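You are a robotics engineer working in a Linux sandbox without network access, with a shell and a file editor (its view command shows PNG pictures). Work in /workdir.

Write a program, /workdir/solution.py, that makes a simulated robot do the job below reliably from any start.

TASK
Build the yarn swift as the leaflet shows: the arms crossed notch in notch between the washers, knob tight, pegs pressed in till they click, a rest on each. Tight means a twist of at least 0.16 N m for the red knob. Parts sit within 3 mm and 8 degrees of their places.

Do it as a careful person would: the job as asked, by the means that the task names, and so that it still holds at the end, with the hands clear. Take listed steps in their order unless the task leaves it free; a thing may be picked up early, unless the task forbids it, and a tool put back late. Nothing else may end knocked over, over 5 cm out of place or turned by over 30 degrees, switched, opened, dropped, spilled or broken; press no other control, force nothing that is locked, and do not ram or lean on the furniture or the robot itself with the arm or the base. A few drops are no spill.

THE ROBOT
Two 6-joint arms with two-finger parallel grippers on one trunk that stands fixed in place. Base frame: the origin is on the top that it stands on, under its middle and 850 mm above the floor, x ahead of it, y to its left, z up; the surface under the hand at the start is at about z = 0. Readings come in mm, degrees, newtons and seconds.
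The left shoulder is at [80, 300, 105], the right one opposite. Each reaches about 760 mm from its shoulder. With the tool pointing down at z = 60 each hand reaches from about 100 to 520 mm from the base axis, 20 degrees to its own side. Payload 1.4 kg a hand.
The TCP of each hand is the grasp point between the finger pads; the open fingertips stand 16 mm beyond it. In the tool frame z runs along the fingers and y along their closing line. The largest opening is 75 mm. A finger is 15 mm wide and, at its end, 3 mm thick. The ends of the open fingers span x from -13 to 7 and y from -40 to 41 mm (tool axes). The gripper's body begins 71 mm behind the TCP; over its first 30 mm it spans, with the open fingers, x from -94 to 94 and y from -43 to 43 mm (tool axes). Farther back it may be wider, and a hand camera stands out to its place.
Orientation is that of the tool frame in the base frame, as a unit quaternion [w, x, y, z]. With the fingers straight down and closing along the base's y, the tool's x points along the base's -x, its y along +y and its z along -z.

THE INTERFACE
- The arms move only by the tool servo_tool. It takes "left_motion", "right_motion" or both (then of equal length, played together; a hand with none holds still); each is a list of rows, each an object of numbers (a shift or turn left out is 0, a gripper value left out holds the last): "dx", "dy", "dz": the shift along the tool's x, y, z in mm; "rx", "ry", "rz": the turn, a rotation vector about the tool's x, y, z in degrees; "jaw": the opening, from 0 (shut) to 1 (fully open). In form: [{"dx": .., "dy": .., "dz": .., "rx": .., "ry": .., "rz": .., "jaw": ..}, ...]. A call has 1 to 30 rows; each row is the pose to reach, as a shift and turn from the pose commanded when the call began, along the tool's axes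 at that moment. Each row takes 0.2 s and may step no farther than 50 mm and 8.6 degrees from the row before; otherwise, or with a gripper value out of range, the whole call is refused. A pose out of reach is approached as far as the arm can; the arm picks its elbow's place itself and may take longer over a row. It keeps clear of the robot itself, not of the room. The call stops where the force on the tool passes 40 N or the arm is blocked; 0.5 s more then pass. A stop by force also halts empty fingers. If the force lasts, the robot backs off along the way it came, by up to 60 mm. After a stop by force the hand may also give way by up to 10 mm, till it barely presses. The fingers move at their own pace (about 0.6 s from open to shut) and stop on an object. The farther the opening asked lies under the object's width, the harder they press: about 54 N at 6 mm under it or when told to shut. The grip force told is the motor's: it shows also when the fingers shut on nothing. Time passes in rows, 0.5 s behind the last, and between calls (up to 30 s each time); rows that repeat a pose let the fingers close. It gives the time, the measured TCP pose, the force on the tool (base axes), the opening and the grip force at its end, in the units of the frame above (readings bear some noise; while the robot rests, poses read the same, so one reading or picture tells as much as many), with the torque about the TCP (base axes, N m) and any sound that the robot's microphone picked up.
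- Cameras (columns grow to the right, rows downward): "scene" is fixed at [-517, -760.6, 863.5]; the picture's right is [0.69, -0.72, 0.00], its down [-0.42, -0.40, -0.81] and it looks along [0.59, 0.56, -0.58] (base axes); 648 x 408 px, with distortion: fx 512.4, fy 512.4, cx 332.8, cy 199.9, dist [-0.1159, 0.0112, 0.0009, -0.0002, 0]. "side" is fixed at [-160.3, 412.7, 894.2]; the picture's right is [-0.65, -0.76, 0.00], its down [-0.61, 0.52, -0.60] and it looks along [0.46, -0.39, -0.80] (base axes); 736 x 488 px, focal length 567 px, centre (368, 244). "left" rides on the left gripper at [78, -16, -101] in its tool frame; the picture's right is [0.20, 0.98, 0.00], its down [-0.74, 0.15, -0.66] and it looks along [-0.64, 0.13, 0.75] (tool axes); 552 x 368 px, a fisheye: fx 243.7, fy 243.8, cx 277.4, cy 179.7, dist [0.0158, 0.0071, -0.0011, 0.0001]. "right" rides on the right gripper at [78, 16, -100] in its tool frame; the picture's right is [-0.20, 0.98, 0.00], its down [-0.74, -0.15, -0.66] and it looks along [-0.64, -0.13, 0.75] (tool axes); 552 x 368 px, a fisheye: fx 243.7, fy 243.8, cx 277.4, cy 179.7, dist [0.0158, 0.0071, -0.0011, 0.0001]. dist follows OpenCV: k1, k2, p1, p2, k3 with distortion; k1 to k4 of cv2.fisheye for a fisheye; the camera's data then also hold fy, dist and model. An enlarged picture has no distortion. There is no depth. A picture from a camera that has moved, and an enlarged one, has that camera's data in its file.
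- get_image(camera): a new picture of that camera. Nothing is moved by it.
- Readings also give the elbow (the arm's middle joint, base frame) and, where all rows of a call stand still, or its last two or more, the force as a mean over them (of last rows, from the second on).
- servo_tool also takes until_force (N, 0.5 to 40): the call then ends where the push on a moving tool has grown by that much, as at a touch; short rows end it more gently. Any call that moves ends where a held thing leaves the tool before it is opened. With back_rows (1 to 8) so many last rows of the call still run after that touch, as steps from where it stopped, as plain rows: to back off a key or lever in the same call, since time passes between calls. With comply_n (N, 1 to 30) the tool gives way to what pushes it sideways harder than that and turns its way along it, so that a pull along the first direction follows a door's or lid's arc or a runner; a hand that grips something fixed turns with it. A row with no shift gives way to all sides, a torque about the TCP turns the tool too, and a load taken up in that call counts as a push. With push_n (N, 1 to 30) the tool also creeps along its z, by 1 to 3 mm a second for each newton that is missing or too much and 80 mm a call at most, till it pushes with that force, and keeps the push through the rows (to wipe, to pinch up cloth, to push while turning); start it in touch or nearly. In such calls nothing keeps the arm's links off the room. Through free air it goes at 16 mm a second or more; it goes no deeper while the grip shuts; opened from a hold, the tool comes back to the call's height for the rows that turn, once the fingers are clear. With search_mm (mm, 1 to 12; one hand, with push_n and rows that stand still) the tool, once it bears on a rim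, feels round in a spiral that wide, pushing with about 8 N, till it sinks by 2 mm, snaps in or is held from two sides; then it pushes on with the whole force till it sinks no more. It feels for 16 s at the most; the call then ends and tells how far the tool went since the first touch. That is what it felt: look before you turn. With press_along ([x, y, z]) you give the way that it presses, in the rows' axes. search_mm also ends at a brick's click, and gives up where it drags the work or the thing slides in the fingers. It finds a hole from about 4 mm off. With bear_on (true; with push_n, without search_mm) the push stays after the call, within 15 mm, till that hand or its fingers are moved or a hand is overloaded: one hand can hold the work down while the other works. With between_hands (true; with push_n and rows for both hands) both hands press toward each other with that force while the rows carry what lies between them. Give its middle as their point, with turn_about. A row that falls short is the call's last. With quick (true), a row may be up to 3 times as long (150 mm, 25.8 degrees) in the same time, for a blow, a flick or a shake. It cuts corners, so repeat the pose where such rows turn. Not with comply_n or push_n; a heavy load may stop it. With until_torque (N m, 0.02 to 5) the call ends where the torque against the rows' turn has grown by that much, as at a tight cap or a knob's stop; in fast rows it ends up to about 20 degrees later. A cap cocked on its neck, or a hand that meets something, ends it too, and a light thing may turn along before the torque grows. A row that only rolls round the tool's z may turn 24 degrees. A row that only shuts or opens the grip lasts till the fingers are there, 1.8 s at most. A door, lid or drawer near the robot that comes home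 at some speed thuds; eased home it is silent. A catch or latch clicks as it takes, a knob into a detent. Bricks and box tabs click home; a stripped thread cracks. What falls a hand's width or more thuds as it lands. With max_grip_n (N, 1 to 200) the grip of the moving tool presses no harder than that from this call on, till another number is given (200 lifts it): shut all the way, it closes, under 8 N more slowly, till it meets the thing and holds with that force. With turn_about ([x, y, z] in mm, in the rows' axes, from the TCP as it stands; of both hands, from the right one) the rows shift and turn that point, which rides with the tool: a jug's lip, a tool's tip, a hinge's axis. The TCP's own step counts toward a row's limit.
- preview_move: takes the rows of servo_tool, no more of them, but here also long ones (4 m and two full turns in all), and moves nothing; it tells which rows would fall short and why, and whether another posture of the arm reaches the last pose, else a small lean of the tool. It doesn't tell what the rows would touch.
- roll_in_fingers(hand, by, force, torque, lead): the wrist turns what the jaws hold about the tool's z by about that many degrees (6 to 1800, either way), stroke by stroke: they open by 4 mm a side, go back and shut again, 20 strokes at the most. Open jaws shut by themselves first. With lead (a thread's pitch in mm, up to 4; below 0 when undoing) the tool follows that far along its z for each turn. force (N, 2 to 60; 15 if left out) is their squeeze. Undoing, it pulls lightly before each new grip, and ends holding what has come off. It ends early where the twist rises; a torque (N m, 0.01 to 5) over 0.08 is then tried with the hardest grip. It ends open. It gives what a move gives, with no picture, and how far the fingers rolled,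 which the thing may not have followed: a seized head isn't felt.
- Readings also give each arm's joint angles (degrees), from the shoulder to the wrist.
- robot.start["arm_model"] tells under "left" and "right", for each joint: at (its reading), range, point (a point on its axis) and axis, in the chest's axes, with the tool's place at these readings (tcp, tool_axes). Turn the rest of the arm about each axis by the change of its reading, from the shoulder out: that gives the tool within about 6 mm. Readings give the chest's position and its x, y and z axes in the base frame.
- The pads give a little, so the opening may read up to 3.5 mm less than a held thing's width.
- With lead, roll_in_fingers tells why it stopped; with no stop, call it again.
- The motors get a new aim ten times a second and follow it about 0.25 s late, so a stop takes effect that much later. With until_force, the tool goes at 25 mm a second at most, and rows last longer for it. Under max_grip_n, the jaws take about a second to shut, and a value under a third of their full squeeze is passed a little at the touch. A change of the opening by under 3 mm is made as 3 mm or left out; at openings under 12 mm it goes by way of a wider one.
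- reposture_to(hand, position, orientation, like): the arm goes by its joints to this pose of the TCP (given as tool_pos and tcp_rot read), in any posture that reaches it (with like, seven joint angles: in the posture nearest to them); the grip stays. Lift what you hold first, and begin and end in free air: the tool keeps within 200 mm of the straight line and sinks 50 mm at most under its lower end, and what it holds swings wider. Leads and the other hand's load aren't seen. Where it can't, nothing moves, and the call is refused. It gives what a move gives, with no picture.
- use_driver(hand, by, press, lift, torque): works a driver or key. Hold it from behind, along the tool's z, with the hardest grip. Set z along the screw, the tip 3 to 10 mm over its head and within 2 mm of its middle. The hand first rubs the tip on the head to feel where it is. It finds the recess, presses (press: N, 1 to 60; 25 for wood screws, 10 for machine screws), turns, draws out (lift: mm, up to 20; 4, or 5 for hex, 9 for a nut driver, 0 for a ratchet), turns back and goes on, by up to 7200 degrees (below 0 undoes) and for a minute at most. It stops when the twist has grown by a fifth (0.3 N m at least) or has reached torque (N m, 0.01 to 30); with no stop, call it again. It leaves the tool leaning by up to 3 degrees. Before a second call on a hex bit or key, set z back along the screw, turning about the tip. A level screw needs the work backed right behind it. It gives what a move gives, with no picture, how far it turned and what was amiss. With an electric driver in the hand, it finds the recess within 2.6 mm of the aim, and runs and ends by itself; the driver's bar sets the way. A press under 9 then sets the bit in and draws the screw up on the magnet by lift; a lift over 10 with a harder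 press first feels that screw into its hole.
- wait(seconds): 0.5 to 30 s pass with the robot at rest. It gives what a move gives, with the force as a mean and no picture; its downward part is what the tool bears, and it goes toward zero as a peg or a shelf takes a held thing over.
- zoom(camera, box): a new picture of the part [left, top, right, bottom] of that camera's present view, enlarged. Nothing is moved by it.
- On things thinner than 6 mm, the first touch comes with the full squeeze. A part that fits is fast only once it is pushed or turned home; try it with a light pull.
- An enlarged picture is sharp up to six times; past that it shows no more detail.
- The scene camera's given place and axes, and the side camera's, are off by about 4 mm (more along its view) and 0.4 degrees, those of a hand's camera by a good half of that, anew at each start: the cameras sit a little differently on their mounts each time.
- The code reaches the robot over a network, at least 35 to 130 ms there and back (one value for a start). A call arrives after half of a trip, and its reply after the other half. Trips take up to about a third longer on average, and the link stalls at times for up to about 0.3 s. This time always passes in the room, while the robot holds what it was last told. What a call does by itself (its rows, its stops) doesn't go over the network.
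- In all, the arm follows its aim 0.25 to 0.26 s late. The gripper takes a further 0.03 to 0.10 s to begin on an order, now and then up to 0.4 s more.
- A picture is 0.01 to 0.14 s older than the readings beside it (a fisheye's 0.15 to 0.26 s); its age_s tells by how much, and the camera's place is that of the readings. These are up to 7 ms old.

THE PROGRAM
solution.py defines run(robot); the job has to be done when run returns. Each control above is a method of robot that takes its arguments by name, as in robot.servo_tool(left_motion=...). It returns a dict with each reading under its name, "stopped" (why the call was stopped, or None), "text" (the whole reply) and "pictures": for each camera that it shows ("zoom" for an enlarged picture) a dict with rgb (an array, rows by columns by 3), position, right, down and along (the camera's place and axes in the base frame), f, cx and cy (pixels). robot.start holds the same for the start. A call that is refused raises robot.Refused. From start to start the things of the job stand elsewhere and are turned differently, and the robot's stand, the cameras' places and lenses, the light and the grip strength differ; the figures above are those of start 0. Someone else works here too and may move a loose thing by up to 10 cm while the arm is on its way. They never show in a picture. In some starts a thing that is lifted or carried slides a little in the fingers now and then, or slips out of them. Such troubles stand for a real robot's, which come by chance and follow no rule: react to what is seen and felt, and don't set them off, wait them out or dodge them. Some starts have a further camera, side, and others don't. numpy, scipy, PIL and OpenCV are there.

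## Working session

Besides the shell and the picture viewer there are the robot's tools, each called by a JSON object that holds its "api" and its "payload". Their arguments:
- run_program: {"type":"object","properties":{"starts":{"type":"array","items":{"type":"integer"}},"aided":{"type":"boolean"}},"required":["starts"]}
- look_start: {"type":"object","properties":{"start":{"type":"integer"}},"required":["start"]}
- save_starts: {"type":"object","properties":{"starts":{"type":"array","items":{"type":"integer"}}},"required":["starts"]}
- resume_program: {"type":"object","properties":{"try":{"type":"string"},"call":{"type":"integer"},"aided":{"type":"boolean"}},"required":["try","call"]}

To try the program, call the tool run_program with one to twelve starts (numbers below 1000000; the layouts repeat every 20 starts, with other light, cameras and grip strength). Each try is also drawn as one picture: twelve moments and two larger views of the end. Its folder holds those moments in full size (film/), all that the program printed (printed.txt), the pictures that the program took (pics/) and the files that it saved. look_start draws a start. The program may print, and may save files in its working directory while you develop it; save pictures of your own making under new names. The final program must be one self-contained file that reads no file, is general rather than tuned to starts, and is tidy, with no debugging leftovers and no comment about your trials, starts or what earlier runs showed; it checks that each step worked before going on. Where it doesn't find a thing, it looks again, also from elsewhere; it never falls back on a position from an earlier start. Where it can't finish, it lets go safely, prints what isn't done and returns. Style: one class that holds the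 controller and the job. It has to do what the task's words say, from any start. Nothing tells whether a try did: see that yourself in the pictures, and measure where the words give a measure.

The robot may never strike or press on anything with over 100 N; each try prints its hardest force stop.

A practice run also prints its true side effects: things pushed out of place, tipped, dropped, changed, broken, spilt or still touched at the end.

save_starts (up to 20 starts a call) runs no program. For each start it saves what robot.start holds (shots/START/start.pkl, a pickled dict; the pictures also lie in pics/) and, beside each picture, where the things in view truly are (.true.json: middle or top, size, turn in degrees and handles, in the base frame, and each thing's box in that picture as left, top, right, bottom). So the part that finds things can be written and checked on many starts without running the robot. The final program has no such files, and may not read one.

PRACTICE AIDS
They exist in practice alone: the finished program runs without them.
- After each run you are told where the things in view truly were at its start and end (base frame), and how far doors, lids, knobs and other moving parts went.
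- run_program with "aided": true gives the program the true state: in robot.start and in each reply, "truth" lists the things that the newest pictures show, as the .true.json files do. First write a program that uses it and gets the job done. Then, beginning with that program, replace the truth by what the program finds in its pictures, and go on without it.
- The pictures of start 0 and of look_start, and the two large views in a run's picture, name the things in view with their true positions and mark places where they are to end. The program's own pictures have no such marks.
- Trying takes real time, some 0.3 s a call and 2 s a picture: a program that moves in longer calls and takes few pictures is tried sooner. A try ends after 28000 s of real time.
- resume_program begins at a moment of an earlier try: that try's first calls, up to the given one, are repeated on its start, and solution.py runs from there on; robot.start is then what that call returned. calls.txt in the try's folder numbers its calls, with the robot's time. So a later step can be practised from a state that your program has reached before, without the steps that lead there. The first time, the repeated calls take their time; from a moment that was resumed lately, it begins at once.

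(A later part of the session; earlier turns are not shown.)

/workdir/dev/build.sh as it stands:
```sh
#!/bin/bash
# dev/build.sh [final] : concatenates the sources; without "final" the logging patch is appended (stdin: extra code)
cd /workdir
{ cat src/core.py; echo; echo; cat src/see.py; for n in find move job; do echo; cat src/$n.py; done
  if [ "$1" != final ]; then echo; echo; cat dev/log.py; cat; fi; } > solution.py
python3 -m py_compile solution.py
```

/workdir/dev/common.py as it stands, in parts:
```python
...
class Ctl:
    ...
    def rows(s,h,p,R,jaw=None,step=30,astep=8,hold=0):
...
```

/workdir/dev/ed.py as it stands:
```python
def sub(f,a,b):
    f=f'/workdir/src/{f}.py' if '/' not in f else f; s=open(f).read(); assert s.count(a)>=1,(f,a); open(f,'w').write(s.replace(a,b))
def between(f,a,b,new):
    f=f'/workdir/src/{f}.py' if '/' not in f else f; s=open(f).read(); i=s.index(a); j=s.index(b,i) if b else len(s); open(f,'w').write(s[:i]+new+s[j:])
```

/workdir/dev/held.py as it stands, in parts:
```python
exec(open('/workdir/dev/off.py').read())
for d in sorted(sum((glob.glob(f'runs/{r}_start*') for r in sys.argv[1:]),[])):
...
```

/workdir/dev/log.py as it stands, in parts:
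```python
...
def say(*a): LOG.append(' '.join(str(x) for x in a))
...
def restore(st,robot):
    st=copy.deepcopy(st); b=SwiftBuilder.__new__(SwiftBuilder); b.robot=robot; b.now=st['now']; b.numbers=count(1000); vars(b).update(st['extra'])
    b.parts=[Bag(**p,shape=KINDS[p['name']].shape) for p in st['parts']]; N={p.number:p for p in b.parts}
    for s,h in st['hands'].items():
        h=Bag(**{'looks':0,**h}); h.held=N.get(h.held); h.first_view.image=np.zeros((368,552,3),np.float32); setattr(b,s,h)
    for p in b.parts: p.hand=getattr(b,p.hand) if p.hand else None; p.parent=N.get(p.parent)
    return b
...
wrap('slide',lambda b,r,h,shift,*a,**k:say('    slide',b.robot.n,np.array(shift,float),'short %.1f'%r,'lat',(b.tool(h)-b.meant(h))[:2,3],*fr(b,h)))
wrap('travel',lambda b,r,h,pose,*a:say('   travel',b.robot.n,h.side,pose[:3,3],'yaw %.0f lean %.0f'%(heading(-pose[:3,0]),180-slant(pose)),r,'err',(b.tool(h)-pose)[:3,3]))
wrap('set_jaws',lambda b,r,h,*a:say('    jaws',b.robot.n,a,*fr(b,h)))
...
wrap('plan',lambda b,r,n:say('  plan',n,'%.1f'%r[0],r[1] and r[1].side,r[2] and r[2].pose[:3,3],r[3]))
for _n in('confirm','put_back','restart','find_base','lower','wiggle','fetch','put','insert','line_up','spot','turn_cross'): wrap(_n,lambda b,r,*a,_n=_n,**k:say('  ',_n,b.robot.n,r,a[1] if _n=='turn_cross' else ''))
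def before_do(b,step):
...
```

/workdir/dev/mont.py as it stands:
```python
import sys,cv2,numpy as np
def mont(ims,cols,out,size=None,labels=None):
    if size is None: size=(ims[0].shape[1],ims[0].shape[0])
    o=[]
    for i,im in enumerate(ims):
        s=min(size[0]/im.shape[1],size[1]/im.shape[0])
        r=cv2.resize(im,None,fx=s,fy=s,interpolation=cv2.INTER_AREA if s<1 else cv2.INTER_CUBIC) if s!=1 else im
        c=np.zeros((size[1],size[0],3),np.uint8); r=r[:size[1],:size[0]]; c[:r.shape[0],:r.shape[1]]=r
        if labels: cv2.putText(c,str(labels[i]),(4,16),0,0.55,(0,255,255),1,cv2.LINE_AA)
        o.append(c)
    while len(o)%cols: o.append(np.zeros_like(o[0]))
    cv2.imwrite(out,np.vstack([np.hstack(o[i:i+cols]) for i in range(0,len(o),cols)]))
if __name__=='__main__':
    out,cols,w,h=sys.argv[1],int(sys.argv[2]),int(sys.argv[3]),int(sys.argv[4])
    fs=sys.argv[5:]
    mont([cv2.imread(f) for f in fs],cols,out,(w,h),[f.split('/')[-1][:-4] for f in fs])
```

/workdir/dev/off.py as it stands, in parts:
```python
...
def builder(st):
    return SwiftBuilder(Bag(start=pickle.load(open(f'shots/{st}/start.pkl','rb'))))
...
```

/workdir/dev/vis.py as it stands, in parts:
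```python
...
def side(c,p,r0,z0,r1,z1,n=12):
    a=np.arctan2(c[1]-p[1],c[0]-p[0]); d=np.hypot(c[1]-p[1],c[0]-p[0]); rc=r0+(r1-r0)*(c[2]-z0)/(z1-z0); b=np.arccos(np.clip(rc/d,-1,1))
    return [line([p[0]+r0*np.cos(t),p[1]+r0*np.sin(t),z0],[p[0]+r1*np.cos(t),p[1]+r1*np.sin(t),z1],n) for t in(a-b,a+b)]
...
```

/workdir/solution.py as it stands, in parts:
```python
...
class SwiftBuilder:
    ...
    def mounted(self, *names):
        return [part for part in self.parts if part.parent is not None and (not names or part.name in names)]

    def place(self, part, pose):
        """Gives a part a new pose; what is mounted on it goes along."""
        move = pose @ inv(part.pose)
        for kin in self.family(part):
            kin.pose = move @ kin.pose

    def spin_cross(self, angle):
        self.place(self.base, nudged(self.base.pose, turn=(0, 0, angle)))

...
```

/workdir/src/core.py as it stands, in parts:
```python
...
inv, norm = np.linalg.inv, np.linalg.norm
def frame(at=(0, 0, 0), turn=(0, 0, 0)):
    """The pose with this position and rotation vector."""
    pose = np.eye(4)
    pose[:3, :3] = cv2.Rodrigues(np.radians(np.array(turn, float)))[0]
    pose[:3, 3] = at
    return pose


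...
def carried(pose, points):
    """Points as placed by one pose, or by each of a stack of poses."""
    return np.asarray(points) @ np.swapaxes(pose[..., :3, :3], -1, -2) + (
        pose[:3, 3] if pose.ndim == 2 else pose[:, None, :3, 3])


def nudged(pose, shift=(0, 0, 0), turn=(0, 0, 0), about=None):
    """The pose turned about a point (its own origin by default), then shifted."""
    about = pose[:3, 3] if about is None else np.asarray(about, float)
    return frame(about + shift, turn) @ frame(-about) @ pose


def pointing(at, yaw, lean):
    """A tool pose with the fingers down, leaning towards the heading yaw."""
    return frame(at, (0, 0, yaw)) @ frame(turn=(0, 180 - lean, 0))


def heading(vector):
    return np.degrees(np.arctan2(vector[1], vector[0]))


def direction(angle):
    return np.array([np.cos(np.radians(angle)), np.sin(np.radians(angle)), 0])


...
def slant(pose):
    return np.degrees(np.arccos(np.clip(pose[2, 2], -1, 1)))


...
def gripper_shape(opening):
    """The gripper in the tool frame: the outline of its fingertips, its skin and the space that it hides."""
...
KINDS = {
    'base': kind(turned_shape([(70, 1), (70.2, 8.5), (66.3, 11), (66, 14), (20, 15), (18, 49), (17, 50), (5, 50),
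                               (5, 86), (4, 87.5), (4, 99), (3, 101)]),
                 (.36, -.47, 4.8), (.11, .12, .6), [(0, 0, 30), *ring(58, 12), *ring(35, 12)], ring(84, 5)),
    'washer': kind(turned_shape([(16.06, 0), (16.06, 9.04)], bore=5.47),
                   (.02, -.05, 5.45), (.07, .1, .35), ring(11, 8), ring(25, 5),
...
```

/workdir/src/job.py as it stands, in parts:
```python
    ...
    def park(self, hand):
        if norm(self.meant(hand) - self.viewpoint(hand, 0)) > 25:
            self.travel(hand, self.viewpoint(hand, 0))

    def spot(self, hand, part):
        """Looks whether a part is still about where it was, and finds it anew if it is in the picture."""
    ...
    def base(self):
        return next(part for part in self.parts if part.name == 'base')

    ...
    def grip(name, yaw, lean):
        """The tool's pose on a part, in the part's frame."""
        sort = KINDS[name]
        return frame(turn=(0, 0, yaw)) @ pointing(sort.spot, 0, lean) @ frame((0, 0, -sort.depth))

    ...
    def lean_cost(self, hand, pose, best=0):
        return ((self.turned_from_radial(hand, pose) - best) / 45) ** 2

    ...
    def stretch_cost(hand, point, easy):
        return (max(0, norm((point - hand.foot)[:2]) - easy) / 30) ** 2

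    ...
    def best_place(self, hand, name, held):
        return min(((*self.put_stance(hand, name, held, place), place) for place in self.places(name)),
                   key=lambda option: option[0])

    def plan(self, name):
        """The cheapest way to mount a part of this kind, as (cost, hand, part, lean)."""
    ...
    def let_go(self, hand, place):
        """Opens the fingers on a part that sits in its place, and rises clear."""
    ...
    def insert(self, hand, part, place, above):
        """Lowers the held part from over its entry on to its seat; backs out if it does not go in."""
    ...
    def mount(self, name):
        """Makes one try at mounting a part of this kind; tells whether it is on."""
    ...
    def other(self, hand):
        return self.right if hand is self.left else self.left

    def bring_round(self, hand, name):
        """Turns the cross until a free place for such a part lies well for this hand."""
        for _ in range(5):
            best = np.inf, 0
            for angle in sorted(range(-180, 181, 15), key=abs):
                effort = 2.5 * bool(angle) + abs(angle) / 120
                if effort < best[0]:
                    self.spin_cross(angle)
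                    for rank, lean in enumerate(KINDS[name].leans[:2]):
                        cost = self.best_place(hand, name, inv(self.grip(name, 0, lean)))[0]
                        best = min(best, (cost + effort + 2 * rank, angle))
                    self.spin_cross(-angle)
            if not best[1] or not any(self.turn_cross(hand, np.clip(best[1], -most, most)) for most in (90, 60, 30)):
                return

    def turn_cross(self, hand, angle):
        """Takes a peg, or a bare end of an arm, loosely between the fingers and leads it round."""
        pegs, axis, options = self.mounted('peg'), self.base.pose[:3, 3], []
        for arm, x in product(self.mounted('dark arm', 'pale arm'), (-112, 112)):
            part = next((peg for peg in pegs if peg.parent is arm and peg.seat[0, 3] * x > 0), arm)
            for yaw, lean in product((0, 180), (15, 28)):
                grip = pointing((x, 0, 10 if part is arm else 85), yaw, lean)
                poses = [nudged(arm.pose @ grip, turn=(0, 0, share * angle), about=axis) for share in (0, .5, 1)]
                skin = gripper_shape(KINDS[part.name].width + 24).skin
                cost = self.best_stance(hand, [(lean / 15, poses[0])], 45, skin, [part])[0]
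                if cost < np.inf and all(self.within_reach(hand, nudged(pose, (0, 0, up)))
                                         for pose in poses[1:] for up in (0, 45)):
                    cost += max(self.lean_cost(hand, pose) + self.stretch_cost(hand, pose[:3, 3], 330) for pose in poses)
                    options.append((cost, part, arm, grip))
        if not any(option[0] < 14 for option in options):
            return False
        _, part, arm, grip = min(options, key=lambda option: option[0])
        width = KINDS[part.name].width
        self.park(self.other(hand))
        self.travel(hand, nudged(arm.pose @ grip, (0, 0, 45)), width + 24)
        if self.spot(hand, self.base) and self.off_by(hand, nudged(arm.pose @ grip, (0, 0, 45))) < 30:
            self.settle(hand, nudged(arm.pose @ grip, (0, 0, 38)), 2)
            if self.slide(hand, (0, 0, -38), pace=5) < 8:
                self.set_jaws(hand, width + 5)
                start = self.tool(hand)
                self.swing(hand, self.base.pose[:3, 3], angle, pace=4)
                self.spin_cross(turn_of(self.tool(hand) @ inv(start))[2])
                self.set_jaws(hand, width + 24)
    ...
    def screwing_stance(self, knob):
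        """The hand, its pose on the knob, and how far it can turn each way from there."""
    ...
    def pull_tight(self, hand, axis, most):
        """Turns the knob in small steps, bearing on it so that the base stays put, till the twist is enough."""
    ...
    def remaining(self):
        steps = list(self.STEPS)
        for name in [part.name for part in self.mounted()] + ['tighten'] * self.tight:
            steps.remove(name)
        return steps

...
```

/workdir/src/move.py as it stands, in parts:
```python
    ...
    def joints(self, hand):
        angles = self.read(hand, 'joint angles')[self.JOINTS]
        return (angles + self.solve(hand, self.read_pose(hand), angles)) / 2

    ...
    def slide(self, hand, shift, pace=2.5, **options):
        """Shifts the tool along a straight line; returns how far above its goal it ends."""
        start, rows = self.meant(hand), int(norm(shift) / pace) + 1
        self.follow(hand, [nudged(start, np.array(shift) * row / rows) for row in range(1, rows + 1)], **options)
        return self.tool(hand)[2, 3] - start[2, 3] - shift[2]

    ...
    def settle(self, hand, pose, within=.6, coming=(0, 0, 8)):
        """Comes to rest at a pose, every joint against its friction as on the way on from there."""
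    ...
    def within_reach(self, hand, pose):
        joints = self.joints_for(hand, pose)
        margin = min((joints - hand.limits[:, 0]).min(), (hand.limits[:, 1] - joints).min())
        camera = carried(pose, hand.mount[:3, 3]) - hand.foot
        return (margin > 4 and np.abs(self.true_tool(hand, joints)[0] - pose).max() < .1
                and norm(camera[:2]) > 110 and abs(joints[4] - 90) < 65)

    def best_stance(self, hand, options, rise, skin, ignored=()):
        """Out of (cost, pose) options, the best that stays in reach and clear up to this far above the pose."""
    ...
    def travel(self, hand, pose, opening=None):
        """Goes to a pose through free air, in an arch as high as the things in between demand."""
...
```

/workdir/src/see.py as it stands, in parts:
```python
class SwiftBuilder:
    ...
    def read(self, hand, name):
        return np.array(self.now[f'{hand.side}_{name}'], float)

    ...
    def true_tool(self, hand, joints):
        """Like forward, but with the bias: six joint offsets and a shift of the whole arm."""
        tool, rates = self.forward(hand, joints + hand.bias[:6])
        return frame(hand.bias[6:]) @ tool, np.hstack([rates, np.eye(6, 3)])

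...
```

{"api": "run_program", "payload": {"starts": [41,42], "aided": true}}

```text
start 41: the program ran to its end; ended at 63 s after 608 calls; force stops 0; side effects: none; picture: runs/032_start41/film.png
truly, at the start (base frame, mm): swift base middle [285.0, -20.0, 50.0], turned 0.0 degrees; dark swift arm middle [320.0, 285.0, 17.0], turned -90.0 degrees; nylon washer middle [235.0, 375.0, 13.0], turned -90.0 degrees; yarn rest middle [265.0, -226.0, 16.0], turned -90.0 degrees; yarn rest middle [265.0, -290.0, 16.0], turned -90.0 degrees; pale swift arm middle [395.0, 285.0, 17.0], turned -90.0 degrees; nylon washer middle [223.0, 273.0, 13.0], turned -109.0 degrees; yarn rest middle [265.0, -354.0, 16.0], turned -90.0 degrees; yarn rest middle [265.0, -418.0, 16.0], turned -90.0 degrees; swift peg middle [345.0, -226.0, 67.0], turned -90.0 degrees; swift peg middle [345.0, -290.0, 67.0], turned -90.0 degrees; swift peg middle [345.0, -354.0, 67.0], turned -90.0 degrees; swift peg middle [345.0, -418.0, 67.0], turned -90.0 degrees; red knob middle [235.0, 195.0, 20.0], turned -90.0 degrees; peg board middle [305.0, -322.0, 14.0], turned -90.0 degrees; arm board middle [305.0, 285.0, 4.0], turned -90.0 degrees
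truly, at the end (base frame, mm): swift base middle [285.0, -20.0, 50.0], turned 0.0 degrees; dark swift arm middle [320.0, 285.0, 17.0], turned -90.0 degrees; nylon washer middle [235.0, 375.0, 13.0], turned -90.0 degrees; yarn rest middle [265.0, -226.0, 16.0], turned -90.0 degrees; yarn rest middle [265.0, -290.0, 16.0], turned -90.0 degrees; pale swift arm middle [395.0, 285.0, 17.0], turned -90.0 degrees; nylon washer middle [223.0, 273.0, 13.0], turned -109.0 degrees; yarn rest middle [265.0, -354.0, 16.0], turned -90.0 degrees; yarn rest middle [265.0, -418.0, 16.0], turned -90.0 degrees; swift peg middle [345.0, -226.0, 67.0], turned -90.0 degrees; swift peg middle [345.0, -290.0, 67.0], turned -90.0 degrees; swift peg middle [345.0, -354.0, 67.0], turned -90.0 degrees; swift peg middle [345.0, -418.0, 67.0], turned -90.0 degrees; red knob middle [235.0, 195.0, 20.0], turned -90.0 degrees; arm board middle [305.0, 285.0, 4.0], turned -90.0 degrees; peg board middle [305.0, -322.0, 14.0], turned -90.0 degrees
truly, parts that move: eyelet press ram slides from 0 (shut) to 22 (open) mm: -0 at the start, -0 to -0 on the way, -0 at the end
600 11

start 42: the program ran to its end; ended at 94 s after 608 calls; force stops 0; side effects: none; picture: runs/032_start42/film.png
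truly, at the start (base frame, mm): swift base middle [285.0, -20.0, 50.0], turned 0.0 degrees; dark swift arm middle [305.0, 289.0, 17.0], turned -90.0 degrees; nylon washer middle [235.0, 375.0, 13.0], turned -90.0 degrees; yarn rest middle [265.0, -226.0, 16.0], turned -90.0 degrees; yarn rest middle [265.0, -290.0, 16.0], turned -90.0 degrees; pale swift arm middle [395.0, 285.0, 17.0], turned -90.0 degrees; nylon washer middle [247.0, 277.0, 13.0], turned 148.0 degrees; yarn rest middle [265.0, -354.0, 16.0], turned -90.0 degrees; yarn rest middle [275.0, -418.0, 16.0], turned -94.0 degrees; swift peg middle [345.0, -226.0, 67.0], turned -90.0 degrees; swift peg middle [345.0, -290.0, 67.0], turned -90.0 degrees; swift peg middle [345.0, -354.0, 67.0], turned -90.0 degrees; swift peg middle [345.0, -418.0, 67.0], turned -90.0 degrees; red knob middle [235.0, 195.0, 20.0], turned -90.0 degrees; peg board middle [305.0, -322.0, 14.0], turned -90.0 degrees; arm board middle [305.0, 285.0, 4.0], turned -90.0 degrees
truly, at the end (base frame, mm): swift base middle [285.0, -20.0, 50.0], turned 0.0 degrees; dark swift arm middle [305.0, 289.0, 17.0], turned -90.0 degrees; nylon washer middle [235.0, 375.0, 13.0], turned -90.0 degrees; yarn rest middle [265.0, -226.0, 16.0], turned -90.0 degrees; yarn rest middle [265.0, -290.0, 16.0], turned -90.0 degrees; pale swift arm middle [395.0, 285.0, 17.0], turned -90.0 degrees; nylon washer middle [247.0, 277.0, 13.0], turned 148.0 degrees; yarn rest middle [265.0, -354.0, 16.0], turned -90.0 degrees; yarn rest middle [275.0, -418.0, 16.0], turned -94.0 degrees; swift peg middle [345.0, -226.0, 67.0], turned -90.0 degrees; swift peg middle [345.0, -290.0, 67.0], turned -90.0 degrees; swift peg middle [345.0, -354.0, 67.0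], turned -90.0 degrees; swift peg middle [345.0, -418.0, 67.0], turned -90.0 degrees; red knob middle [235.0, 195.0, 20.0], turned -90.0 degrees; arm board middle [305.0, 285.0, 4.0], turned -90.0 degrees; peg board middle [305.0, -322.0, 14.0], turned -90.0 degrees
truly, parts that move: eyelet press ram slides from 0 (shut) to 22 (open) mm: -0 at the start, -0 to -0 on the way, -0 at the end
600 11
```

```bash
cd /workdir && cat > /tmp/t.py <<'P'
exec(open('/workdir/dev/off.py').read())
import re,collections
R=sum((pickle.load(open(f,'rb')) for f in glob.glob('runs/032*/body.pkl')),[])
print(collections.Counter(re.sub(r'[-\d.]+','#',r[3])[:130] for r in R).most_common(6))
b=builder(0); sk=gripper_shape(50).skin; rows=[]
for s,pose,j,t in R:
    h=getattr(b,s); cam=carried(pose,h.mount[:3,3]); P=carried(pose,sk)
    rows.append(('body' in t,s,pose[:3,3],heading(-pose[:3,0]),180-slant(pose),cam,norm((cam-h.foot)[:2]),P[:,0].min(),re.findall(r'short by [^)]*',t)[:1]))
for r in rows:
    if r[0]: print(r[1][0],r[2].round(0),'yaw %.0f lean %.0f'%r[3:5],'cam',r[5].round(0),'%.0f minx %.0f'%r[6:8],r[8])
ok=[r for r in rows if not r[0]]
print('ok with low x:'); 
for r in sorted(ok,key=lambda r:r[7])[:12]: print(r[1][0],r[2].round(0),'yaw %.0f lean %.0f'%r[3:5],'cam',r[5].round(0),'%.0f minx %.0f'%r[6:8],r[8])
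P
python3 /tmp/t.py
```

```text
[('every row is in reach', 1178), ("left hand would fall short: row # (row #: the arm would meet the robot's body; short by # mm and # degrees; no clear posture reach", 14), ("right hand would fall short: row # (row #: the arm would meet the robot's body; short by # mm and # degrees; no clear posture reac", 6), ("right hand would fall short: row # (row #: the arm would meet the robot's body; short by # mm and # degrees; another posture of th", 2)]
r [ 71.  86. 148.] yaw 38 lean 30 cam [-32.  25. 196.] 338 minx -67 ['short by 40.0 mm and 3.0 degrees; no clear posture reaches the last pose from here; it does with the tool turned by [-10.0, -8.0, -7.0] degrees about the base axes']
r [ 84.  36. 122.] yaw 10 lean 12 cam [-16.  33. 204.] 342 minx -43 ['short by 15.0 mm and 3.0 degrees; another posture of the arm reaches the last pose']
r [ 78. -15.  72.] yaw 5 lean 10 cam [-18.  -7. 158.] 304 minx -42 ['short by 35.0 mm and 8.0 degrees; no clear posture reaches the last pose from here; it does with the tool turned by [10.0, 11.0, 2.0] degrees about the base axes']
r [  62. -189.   83.] yaw 34 lean 22 cam [ -40. -238.  147.] 118 minx -74 ['short by 11.0 mm and 1.0 degrees; no clear posture reaches the last pose from here; it does with the tool turned by [-12.0, -8.0, -6.0] degrees about the base axes']
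l [ 66. -52. 111.] yaw -35 lean 24 cam [-35.  -1. 172.] 315 minx -70 ['short by 44.0 mm and 3.0 degrees; no clear posture reaches the last pose from here; it does with the tool turned by [-22.0, 16.0, -12.0] degrees about the base axes']
l [ 67. -36. 108.] yaw -43 lean 15 cam [-19.  21. 184.] 289 minx -54 ['short by 14.0 mm and 1.0 degrees; no clear posture reaches the last pose from here; it does with the tool turned by [-11.0, 10.0, -4.0] degrees about the base axes']
l [110. -24. 105.] yaw -6 lean 32 cam [-11. -29. 148.] 336 minx -36 ['short by 35.0 mm and 9.0 degrees; no clear posture reaches the last pose from here; it does with the tool turned by [1.0, 15.0, 0.0] degrees about the base axes']
l [ 63. -36. 148.] yaw -37 lean 19 cam [-32.  16. 217.] 299 minx -67 ['short by 20.0 mm and 1.0 degrees; no clear posture reaches the last pose from here; it does with the tool turned by [-11.0, 9.0, -5.0] degrees about the base axes']
l [ 65. -15. 143.] yaw -28 lean 32 cam [-49.  26. 187.] 294 minx -82 ['short by 15.0 mm and 2.0 degrees; no clear posture reaches the last pose from here; it does with the tool turned by [-11.0, 6.0, -8.0] degrees about the base axes']
l [117. -11.  94.] yaw -11 lean 16 cam [ 13.  -7. 169.] 311 minx -15 ['short by 8.0 mm and 2.0 degrees; no clear posture reaches the last pose from here; it does with the tool turned by [-14.0, 3.0, -4.0] degrees about the base axes']
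l [123.  46.  81.] yaw 5 lean 28 cam [  9.  19. 133.] 285 minx -20 ['short by 18.0 mm and 5.0 degrees; no clear posture reaches the last pose from here; it does with the tool turned by [-13.0, -1.0, -7.0] degrees about the base axes']
r [ 71.  86. 148.] yaw 38 lean 30 cam [-32.  25. 196.] 338 minx -67 ['short by 40.0 mm and 3.0 degrees; no clear posture reaches the last pose from here; it does with the tool turned by [-10.0, -8.0, -7.0] degrees about the base axes']
r [ 84.  36. 122.] yaw 10 lean 12 cam [-16.  33. 204.] 342 minx -43 ['short by 17.0 mm and 3.0 degrees; another posture of the arm reaches the last pose']
r [ 78. -15.  72.] yaw 5 lean 10 cam [-18.  -7. 158.] 304 minx -42 ['short by 34.0 mm and 7.0 degrees; no clear posture reaches the last pose from here; it does with the tool turned by [10.0, 11.0, 2.0] degrees about the base axes']
r [  62. -189.   83.] yaw 34 lean 22 cam [ -40. -238.  147.] 118 minx -74 ['short by 12.0 mm and 1.0 degrees; no clear posture reaches the last pose from here; it does with the tool turned by [-12.0, -8.0, -6.0] degrees about the base axes']
l [ 66. -52. 111.] yaw -35 lean 24 cam [-35.  -1. 172.] 315 minx -70 ['short by 43.0 mm and 3.0 degrees; no clear posture reaches the last pose from here; it does with the tool turned by [-22.0, 16.0, -12.0] degrees about the base axes']
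l [ 67. -36. 108.] yaw -43 lean 15 cam [-19.  21. 184.] 289 minx -54 ['short by 14.0 mm and 1.0 degrees; no clear posture reaches the last pose from here; it does with the tool turned by [-11.0, 10.0, -4.0] degrees about the base axes']
l [110. -24. 105.] yaw -6 lean 32 cam [-11. -29. 148.] 336 minx -36 ['short by 35.0 mm and 9.0 degrees; no clear posture reaches the last pose from here; it does with the tool turned by [1.0, 15.0, 0.0] degrees about the base axes']
l [ 63. -36. 148.] yaw -37 lean 19 cam [-32.  15. 217.] 299 minx -67 ['short by 20.0 mm and 1.0 degrees; no clear posture reaches the last pose from here; it does with the tool turned by [-11.0, 9.0, -5.0] degrees about the base axes']
l [ 65. -15. 143.] yaw -28 lean 32 cam [-49.  26. 187.] 294 minx -82 ['short by 21.0 mm and 2.0 degrees; no clear posture reaches the last pose from here; it does with the tool turned by [-11.0, 6.0, -8.0] degrees about the base axes']
l [117. -11.  94.] yaw -11 lean 16 cam [ 13.  -7. 169.] 311 minx -15 ['short by 6.0 mm and 1.0 degrees; no clear posture reaches the last pose from here; it does with the tool turned by [-14.0, 3.0, -4.0] degrees about the base axes']
l [123.  46.  81.] yaw 5 lean 28 cam [  9.  19. 133.] 285 minx -20 ['short by 18.0 mm and 5.0 degrees; no clear posture reaches the last pose from here; it does with the tool turned by [-13.0, -1.0, -7.0] degrees about the base axes']
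ok with low x:
r [  64. -106.  132.] yaw 8 lean 28 cam [ -54. -107.  183.] 224 minx -81 []
r [  64. -106.  132.] yaw 8 lean 28 cam [ -54. -107.  183.] 224 minx -81 []
r [ 65. -57.  79.] yaw -1 lean 21 cam [-44. -39. 145.] 281 minx -68 []
r [ 65. -57.  79.] yaw -1 lean 21 cam [-44. -39. 145.] 281 minx -68 []
r [ 85. -84.  71.] yaw 17 lean 32 cam [ -34. -104.  116.] 217 minx -64 []
r [ 85. -84.  71.] yaw 17 lean 32 cam [ -34. -104.  116.] 217 minx -64 []
r [ 66. -93. 107.] yaw 5 lean 15 cam [-37. -87. 184.] 234 minx -62 []
r [ 66. -93. 107.] yaw 5 lean 15 cam [-37. -87. 184.] 234 minx -62 []
l [62. 59. 82.] yaw -44 lean 20 cam [-27. 123. 149.] 197 minx -62 []
l [62. 59. 82.] yaw -44 lean 20 cam [-27. 123. 149.] 197 minx -62 []
r [ 82. -69. 104.] yaw 29 lean 27 cam [ -27. -112.  158.] 207 minx -61 []
r [ 82. -69. 104.] yaw 29 lean 27 cam [ -27. -112.  158.] 207 minx -61 []
```

```bash
cd /workdir && python3 - <<'P'
import sys; sys.path.insert(0,'dev')
from ed import *
between('move','''        camera = carried(pose, hand.mount[:3, 3]) - hand.foot''','''    def best_stance''','''        camera = carried(pose, hand.mount[:3, 3])[:2]
        return (margin > 4 and np.abs(self.true_tool(hand, joints)[0] - pose).max() < .1
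                and norm(camera - hand.foot[:2]) > 110 and norm(camera) > 65 and abs(joints[4] - 90) < 65)

''')
P
cat > dev/feas.py <<'P'
exec(open('/workdir/dev/off.py').read())
st=pickle.load(open('runs/031_start41/log.pkl','rb'))['saved'][0][2]
def trial(x,y):
    b=restore(st,None); b.place(b.base,frame((x,y,0))); out=[]
    for h in (b.left,b.right): h.bias=np.zeros(9)
    b.park=b.settle=b.set_jaws=lambda *a,**k:None; b.travel=b.spot=lambda *a,**k:True; b.off_by=lambda *a:0; b.slide=lambda *a,**k:0
    def swing(hand,about,angle,**k): b.spin_cross(angle); out.append('%s%d'%(hand.side[0].upper(),angle))
    b.swing=swing
    while b.remaining():
        name=b.remaining()[0]
        try:
            if name=='tighten': r=b.screwing_stance(b.mounted('knob')[0]); out.append('T%s%d/%d'%(r[0].side[0],r[1],r[2]+r[3])); b.tight=True; continue
            if name in('pale arm','peg','rest'): b.bring_round(b.left if name=='pale arm' else b.right,name)
        except RuntimeError as e: out.append('FAIL '+str(e)); break
        c,hand,part,lean=b.plan(name)
        if hand is None: out.append('FAIL '+name); break
        held=inv(b.grip(name,0,lean)); c,pose,place=b.best_place(hand,name,held)
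        out.append('%s%s%d:%.0f'%(name[:2],hand.side[0],lean,c)); hand.held=part; part.hand=hand; part.pose=held
        b.tool=lambda h:pose; b.let_go(hand,place); del b.tool
    print(x,y,' '.join(out),flush=True)
for x,y in eval(sys.argv[1]): trial(x,y)
P
(OMP_NUM_THREADS=1 timeout 560 python3 dev/feas.py "[(285,-20),(185,-20),(215,50),(215,-90),(285,80)]" > /tmp/f1 2>&1 & OMP_NUM_THREADS=1 timeout 560 python3 dev/feas.py "[(285,-120),(355,50),(355,-90),(385,-20),(240,-20)]" > /tmp/f2 2>&1; wait); cat /tmp/f1 /tmp/f2
```

```text
285 -20 wal25:0 dal25:0 pal25:1 wal25:0 knl25:0 Tr10/200 per15:2 R60 per15:0 R30 R60 per15:0 R30 R60 per15:0 rer22:3 R-30 rer22:5 R60 rer22:5 rer29:27
185 -20 wal25:0 dal25:0 pal25:1 wal25:0 knl25:0 Tr0/200 R-15 per15:2 R-90 per15:2 R-90 per15:2 R-90 per15:2 rer22:4 rer22:5 rer22:6 R-90 rer22:5
215 50 wal25:0 dal25:0 pal25:1 wal25:0 knl32:0 Tl0/200 per15:0 R30 FAIL peg
215 -90 wal25:0 dal25:0 pal25:1 wal25:0 knl25:0 Tr0/200 R-45 per15:5 R-90 per15:5 R-90 per15:5 R-90 per15:5 rer22:4 rer22:5 rer22:5 rer22:5
285 80 wal25:0 dal25:0 pal25:1 wal25:0 knl25:0 Tl0/200 R-30 per15:0 R-30 R-60 per15:0 R-30 R-60 per15:0 R-30 R-60 per15:0 rer22:3 R30 rer22:12 R-60 rer22:12 FAIL rest
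285 -120 wal25:4 dal25:4 pal25:4 wal25:4 knl25:4 Tr0/200 per15:4 R45 per15:1 R90 per15:1 R90 per15:1 rer29:4 rer22:5 rer22:5 R-90 rer22:5
355 50 wal25:0 dal25:0 pal25:1 wal25:0 knl25:0 Tl10/200 R-45 per15:1 R-30 R-60 per15:1 R-30 R-60 per15:1 R-30 R-60 per15:1 rer22:4 R30 rer22:17 R-60 rer22:13 FAIL rest
355 -90 wal25:5 dal25:6 pal32:7 wal25:5 knl25:5 Tr10/200 R30 per15:0 R90 per15:0 R90 per15:0 R90 per15:0 rer29:3 R-30 rer22:5 R60 rer22:5 rer29:26
385 -20 wal25:1 dal25:1 pal25:2 wal25:1 knl25:1 Tr10/140 R45 per15:0 R-30 R-60 per15:0 R-30 R-60 per15:0 R-30 R-60 per15:0 rer22:3 R30 rer22:9 R-60 rer22:11 rer36:57
240 -20 wal25:0 dal25:0 pal25:1 wal25:0 knl25:0 Tr0/200 per15:0 R75 per15:0 R30 R30 R30 per15:0 R30 R30 R30 per15:0 rer22:3 rer22:6 R30 rer22:5 R30 R60 rer22:5
```

```bash
cd /workdir && sed 's/^    b.swing=swing/    b.swing=swing; tc=b.turn_cross\n    def t2(h,a):\n        r=tc(h,a); out.append("" if r else "(no%d)"%a); return r\n    b.turn_cross=t2/; s/^    print(x,y,.*/    print(x,y," ".join(out),[p.pose[:2,3].round(0) for p in b.mounted("peg")],[p.pose[:2,3].round(0) for p in b.mounted("rest")])/' dev/feas.py > /tmp/feas2.py && (OMP_NUM_THREADS=1 python3 /tmp/feas2.py "[(285,-20),(215,50)]" & OMP_NUM_THREADS=1 python3 /tmp/feas2.py "[(285,80),(355,50)]"; wait)
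```

```text
285 -20 wal25:0 dal25:0 pal25:1 wal25:0 knl25:0 Tr10/200 per15:2 R60  per15:0 (no90) (no60) R30  R60  per15:0 (no90) (no60) R30  R60  per15:0 rer22:3 (no-75) (no-60) R-30  rer22:5 (no90) R60  rer22:5 (no90) (no60) (no30) rer29:27 [array([393., -49.]), array([ 256., -128.]), array([314.,  88.]), array([177.,   9.])] [array([314.,  88.]), array([177.,   9.]), array([ 256., -128.]), array([393., -49.])]
215 50 wal25:0 dal25:0 pal25:1 wal25:0 knl32:0 Tl0/200 per15:0 (no75) (no60) R30  (no45) (no45) (no30) FAIL peg [array([244., -58.])] []
285 80 wal25:0 dal25:0 pal25:1 wal25:0 knl25:0 Tl0/200 R-30  per15:0 (no-90) (no-60) R-30  R-60  per15:0 (no-90) (no-60) R-30  R-60  per15:0 (no-90) (no-60) R-30  R-60  per15:0 rer22:3 (no90) (no60) R30  (no60) (no60) (no30) rer22:12 (no-90) R-60  (no-60) (no-60) (no-30) rer22:12 (no-90) (no-60) (no-30) FAIL rest [array([229., 177.]), array([188.,  24.]), array([382., 136.]), array([341., -17.])] [array([341., -17.]), array([188.,  24.]), array([229., 177.])]
355 50 wal25:0 dal25:0 pal25:1 wal25:0 knl25:0 Tl10/200 R-45  per15:1 (no-90) (no-60) R-30  R-60  per15:1 (no-90) (no-60) R-30  R-60  per15:1 (no-90) (no-60) R-30  R-60  per15:1 rer22:4 (no90) (no60) R30  (no60) (no60) (no30) rer22:17 (no-90) R-60  (no-60) (no-60) (no-30) rer22:13 (no-90) (no-60) (no-30) FAIL rest [array([463.,  79.]), array([247.,  21.]), array([384., -58.]), array([326., 158.])] [array([384., -58.]), array([247.,  21.]), array([326., 158.])]
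```

```bash
cd /workdir && python3 - <<'P'
import sys; sys.path.insert(0,'dev')
from ed import *
between('job','''    def turn_cross(self''','''        width = KINDS[part.name].width
        self.park(self.other(hand))
        self.travel(hand, nudged(arm.pose @ grip''','''    def turning_stance(self, angle):
        """The best way to lead the cross round by this angle, as (cost, hand, peg or bare arm, arm, grip)."""
        pegs, axis, options, best = self.mounted('peg'), self.base.pose[:3, 3], [], (14, None, None, None, None)
        for hand, arm, x, lean in product((self.right, self.left), self.mounted('dark arm', 'pale arm'),
                                          (-112, 112), (15, 28)):
            part = next((peg for peg in pegs if peg.parent is arm and peg.seat[0, 3] * x > 0), arm)
            for yaw, askew in product((0, 180), (0,) if part is arm else (0, -40, 40)):
                grip = pointing((x, 0, 10 if part is arm else 85), yaw + askew, lean)
                poses = [nudged(arm.pose @ grip, turn=(0, 0, share * angle), about=axis) for share in (0, .5, 1)]
                cost = max(self.lean_cost(hand, pose) + self.stretch_cost(hand, pose[:3, 3], 330) for pose in poses)
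                options.append((cost + lean / 15 + abs(askew) / 30, hand, part, arm, grip, poses))
        for cost, hand, part, arm, grip, poses in sorted(options, key=lambda option: option[0]):
            if cost < best[0] and all(self.within_reach(hand, nudged(pose, (0, 0, up))) for pose in poses for up in (0, 45)):
                cost = self.best_stance(hand, [(cost, poses[0])], 45, gripper_shape(KINDS[part.name].width + 24).skin, [part])[0]
                best = min(best, (cost, hand, part, arm, grip), key=lambda option: option[0])
        return best

    def turn_cross(self, angle):
        """Takes a peg, or a bare end of an arm, loosely between the fingers and leads it round."""
        _, hand, part, arm, grip = self.turning_stance(angle)
        if hand is None:
            return False
''')
sub('job','self.turn_cross(hand, np.clip','self.turn_cross(np.clip')
sub('/workdir/dev/log.py',"a[1] if _n=='turn_cross'","a[0] if _n=='turn_cross'")
P
(OMP_NUM_THREADS=1 timeout 560 python3 dev/feas.py "[(285,-20),(185,-20),(215,50),(215,-90),(285,80),(240,70)]" > /tmp/f1 2>&1 & OMP_NUM_THREADS=1 timeout 560 python3 dev/feas.py "[(285,-120),(355,50),(355,-90),(385,-20),(240,-20),(320,75)]" > /tmp/f2 2>&1; wait); cat /tmp/f1 /tmp/f2
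```

```text
285 -20 wal25:0 dal25:0 pal25:1 wal25:0 knl25:0 Tr10/200 per15:2 L60 per15:0 R90 per15:0 R90 per15:0 rer22:3 L-75 rer22:3 R-90 rer22:3 R-90 rer22:3
185 -20 wal25:0 dal25:0 pal25:1 wal25:0 knl25:0 Tr0/200 L-15 per15:2 L-90 per15:2 R-90 per15:2 R-90 per15:2 rer22:4 rer22:5 rer22:6 R-90 rer22:5
215 50 wal25:0 dal25:0 pal25:1 wal25:0 knl32:0 Tl0/200 per15:0 L75 per15:0 L90 per15:0 L90 per15:0 rer22:3 L-75 rer22:3 L-90 rer22:3 L-90 rer22:3
215 -90 wal25:0 dal25:0 pal25:1 wal25:0 knl25:0 Tr0/200 R-45 per15:5 R-90 per15:5 R-90 per15:5 R-90 per15:5 rer22:4 rer22:5 rer22:5 rer22:5
285 80 wal25:0 dal25:0 pal25:1 wal25:0 knl25:0 Tl0/200 R-30 per15:0 L-90 per15:0 R-60 R-30 per15:0 L-90 per15:0 rer22:3 L90 rer22:3 L90 rer22:3 L90 rer22:3
240 70 wal25:0 dal25:0 pal25:1 wal25:0 knl25:0 Tl0/200 per15:1 L75 per15:0 L90 per15:0 L90 per15:0 rer22:3 L75 rer22:3 L90 rer22:3 L90 rer22:3
285 -120 wal25:4 dal25:4 pal25:4 wal25:4 knl25:4 Tr0/200 per15:4 R45 per15:1 R90 per15:1 R90 per15:1 rer29:4 rer22:5 rer22:5 R-90 rer22:5
355 50 wal25:0 dal25:0 pal25:1 wal25:0 knl25:0 Tl10/200 L-45 per15:1 L-90 per15:1 L-90 per15:1 L-90 per15:1 rer22:4 L-90 rer22:4 L-90 rer22:4 L-90 rer22:4
355 -90 wal25:5 dal25:6 R-45 pal25:5 wal25:5 knl25:5 Tr10/200 per15:1 R75 per15:0 R90 per15:0 R90 per15:0 rer29:3 R-90 rer22:3 R-90 rer22:3 R-90 rer22:3
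385 -20 wal25:1 dal25:1 pal25:2 wal25:1 knl25:1 Tr10/140 R45 per15:0 R-60 R-30 per15:0 R-60 R-30 per15:0 R-60 R-30 per15:0 rer22:3 R60 rer22:4 R60 R45 rer22:3 R60 rer22:6
240 -20 wal25:0 dal25:0 pal25:1 wal25:0 knl25:0 Tr0/200 per15:0 L75 per15:0 L90 per15:0 R90 per15:0 rer22:3 rer22:6 R90 rer22:3 R90 rer22:3
320 75 wal25:0 dal25:0 pal25:1 wal25:0 knl25:0 Tl10/200 L-30 per15:1 L-90 per15:1 L-90 per15:1 L-90 per15:1 rer22:4 L-90 rer22:4 L-90 rer22:4 L-90 rer22:4
```

```bash
cd /workdir && cat > dev/exp_drag.py <<'P'
_survey=SwiftBuilder.survey; _jaws=SwiftBuilder.set_jaws
def survey(b):
    rng=np.random.default_rng(int(abs(b.now['right_force'][0]*10+b.now['left_force'][1]*100+b.now['right_tool_pos'][2]*1000+b.now['left_tool_pos'][2]*70))); _survey(b)
    if rng.random()<.4: return
    at=b.base.pose[:3,3].copy(); to=at+rng.uniform(70,100)*direction(rng.uniform(0,360)); to[1]=np.clip(to[1],-105,68); say('DRAG',at,to)
    hand=b.left if to[1]>-20 else b.right; old=b.base.pose
    pose=lambda:pointing(b.base.pose[:3,3]+[0,0,42],heading(at-hand.foot),32)
    b.travel(hand,nudged(pose(),(0,0,85)),70); b.spot(hand,b.base); b.settle(hand,nudged(pose(),(0,0,80)),2); b.slide(hand,(0,0,-80),pace=8)
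    _jaws(b,hand,0,30); b.slide(hand,to-at,pace=8); _jaws(b,hand,70); b.slide(hand,(0,0,85),pace=10)
    b.place(b.base,nudged(old,to-at)); b.park(hand); b.place(b.base,old)
def set_jaws(b,hand,opening,squeeze=200):
    if squeeze==25 and not getattr(b,'probed',0):
        b.probed=1; _jaws(b,hand,0,200); b.pull_tight(hand,b.base.pose[:3,3],6); b.swing(hand,b.base.pose[:3,3],6,pace=4); _jaws(b,hand,46)
    _jaws(b,hand,opening,squeeze)
SwiftBuilder.survey=survey; SwiftBuilder.set_jaws=set_jaws
P
dev/build.sh < dev/exp_drag.py
```

```text
(no output)
```

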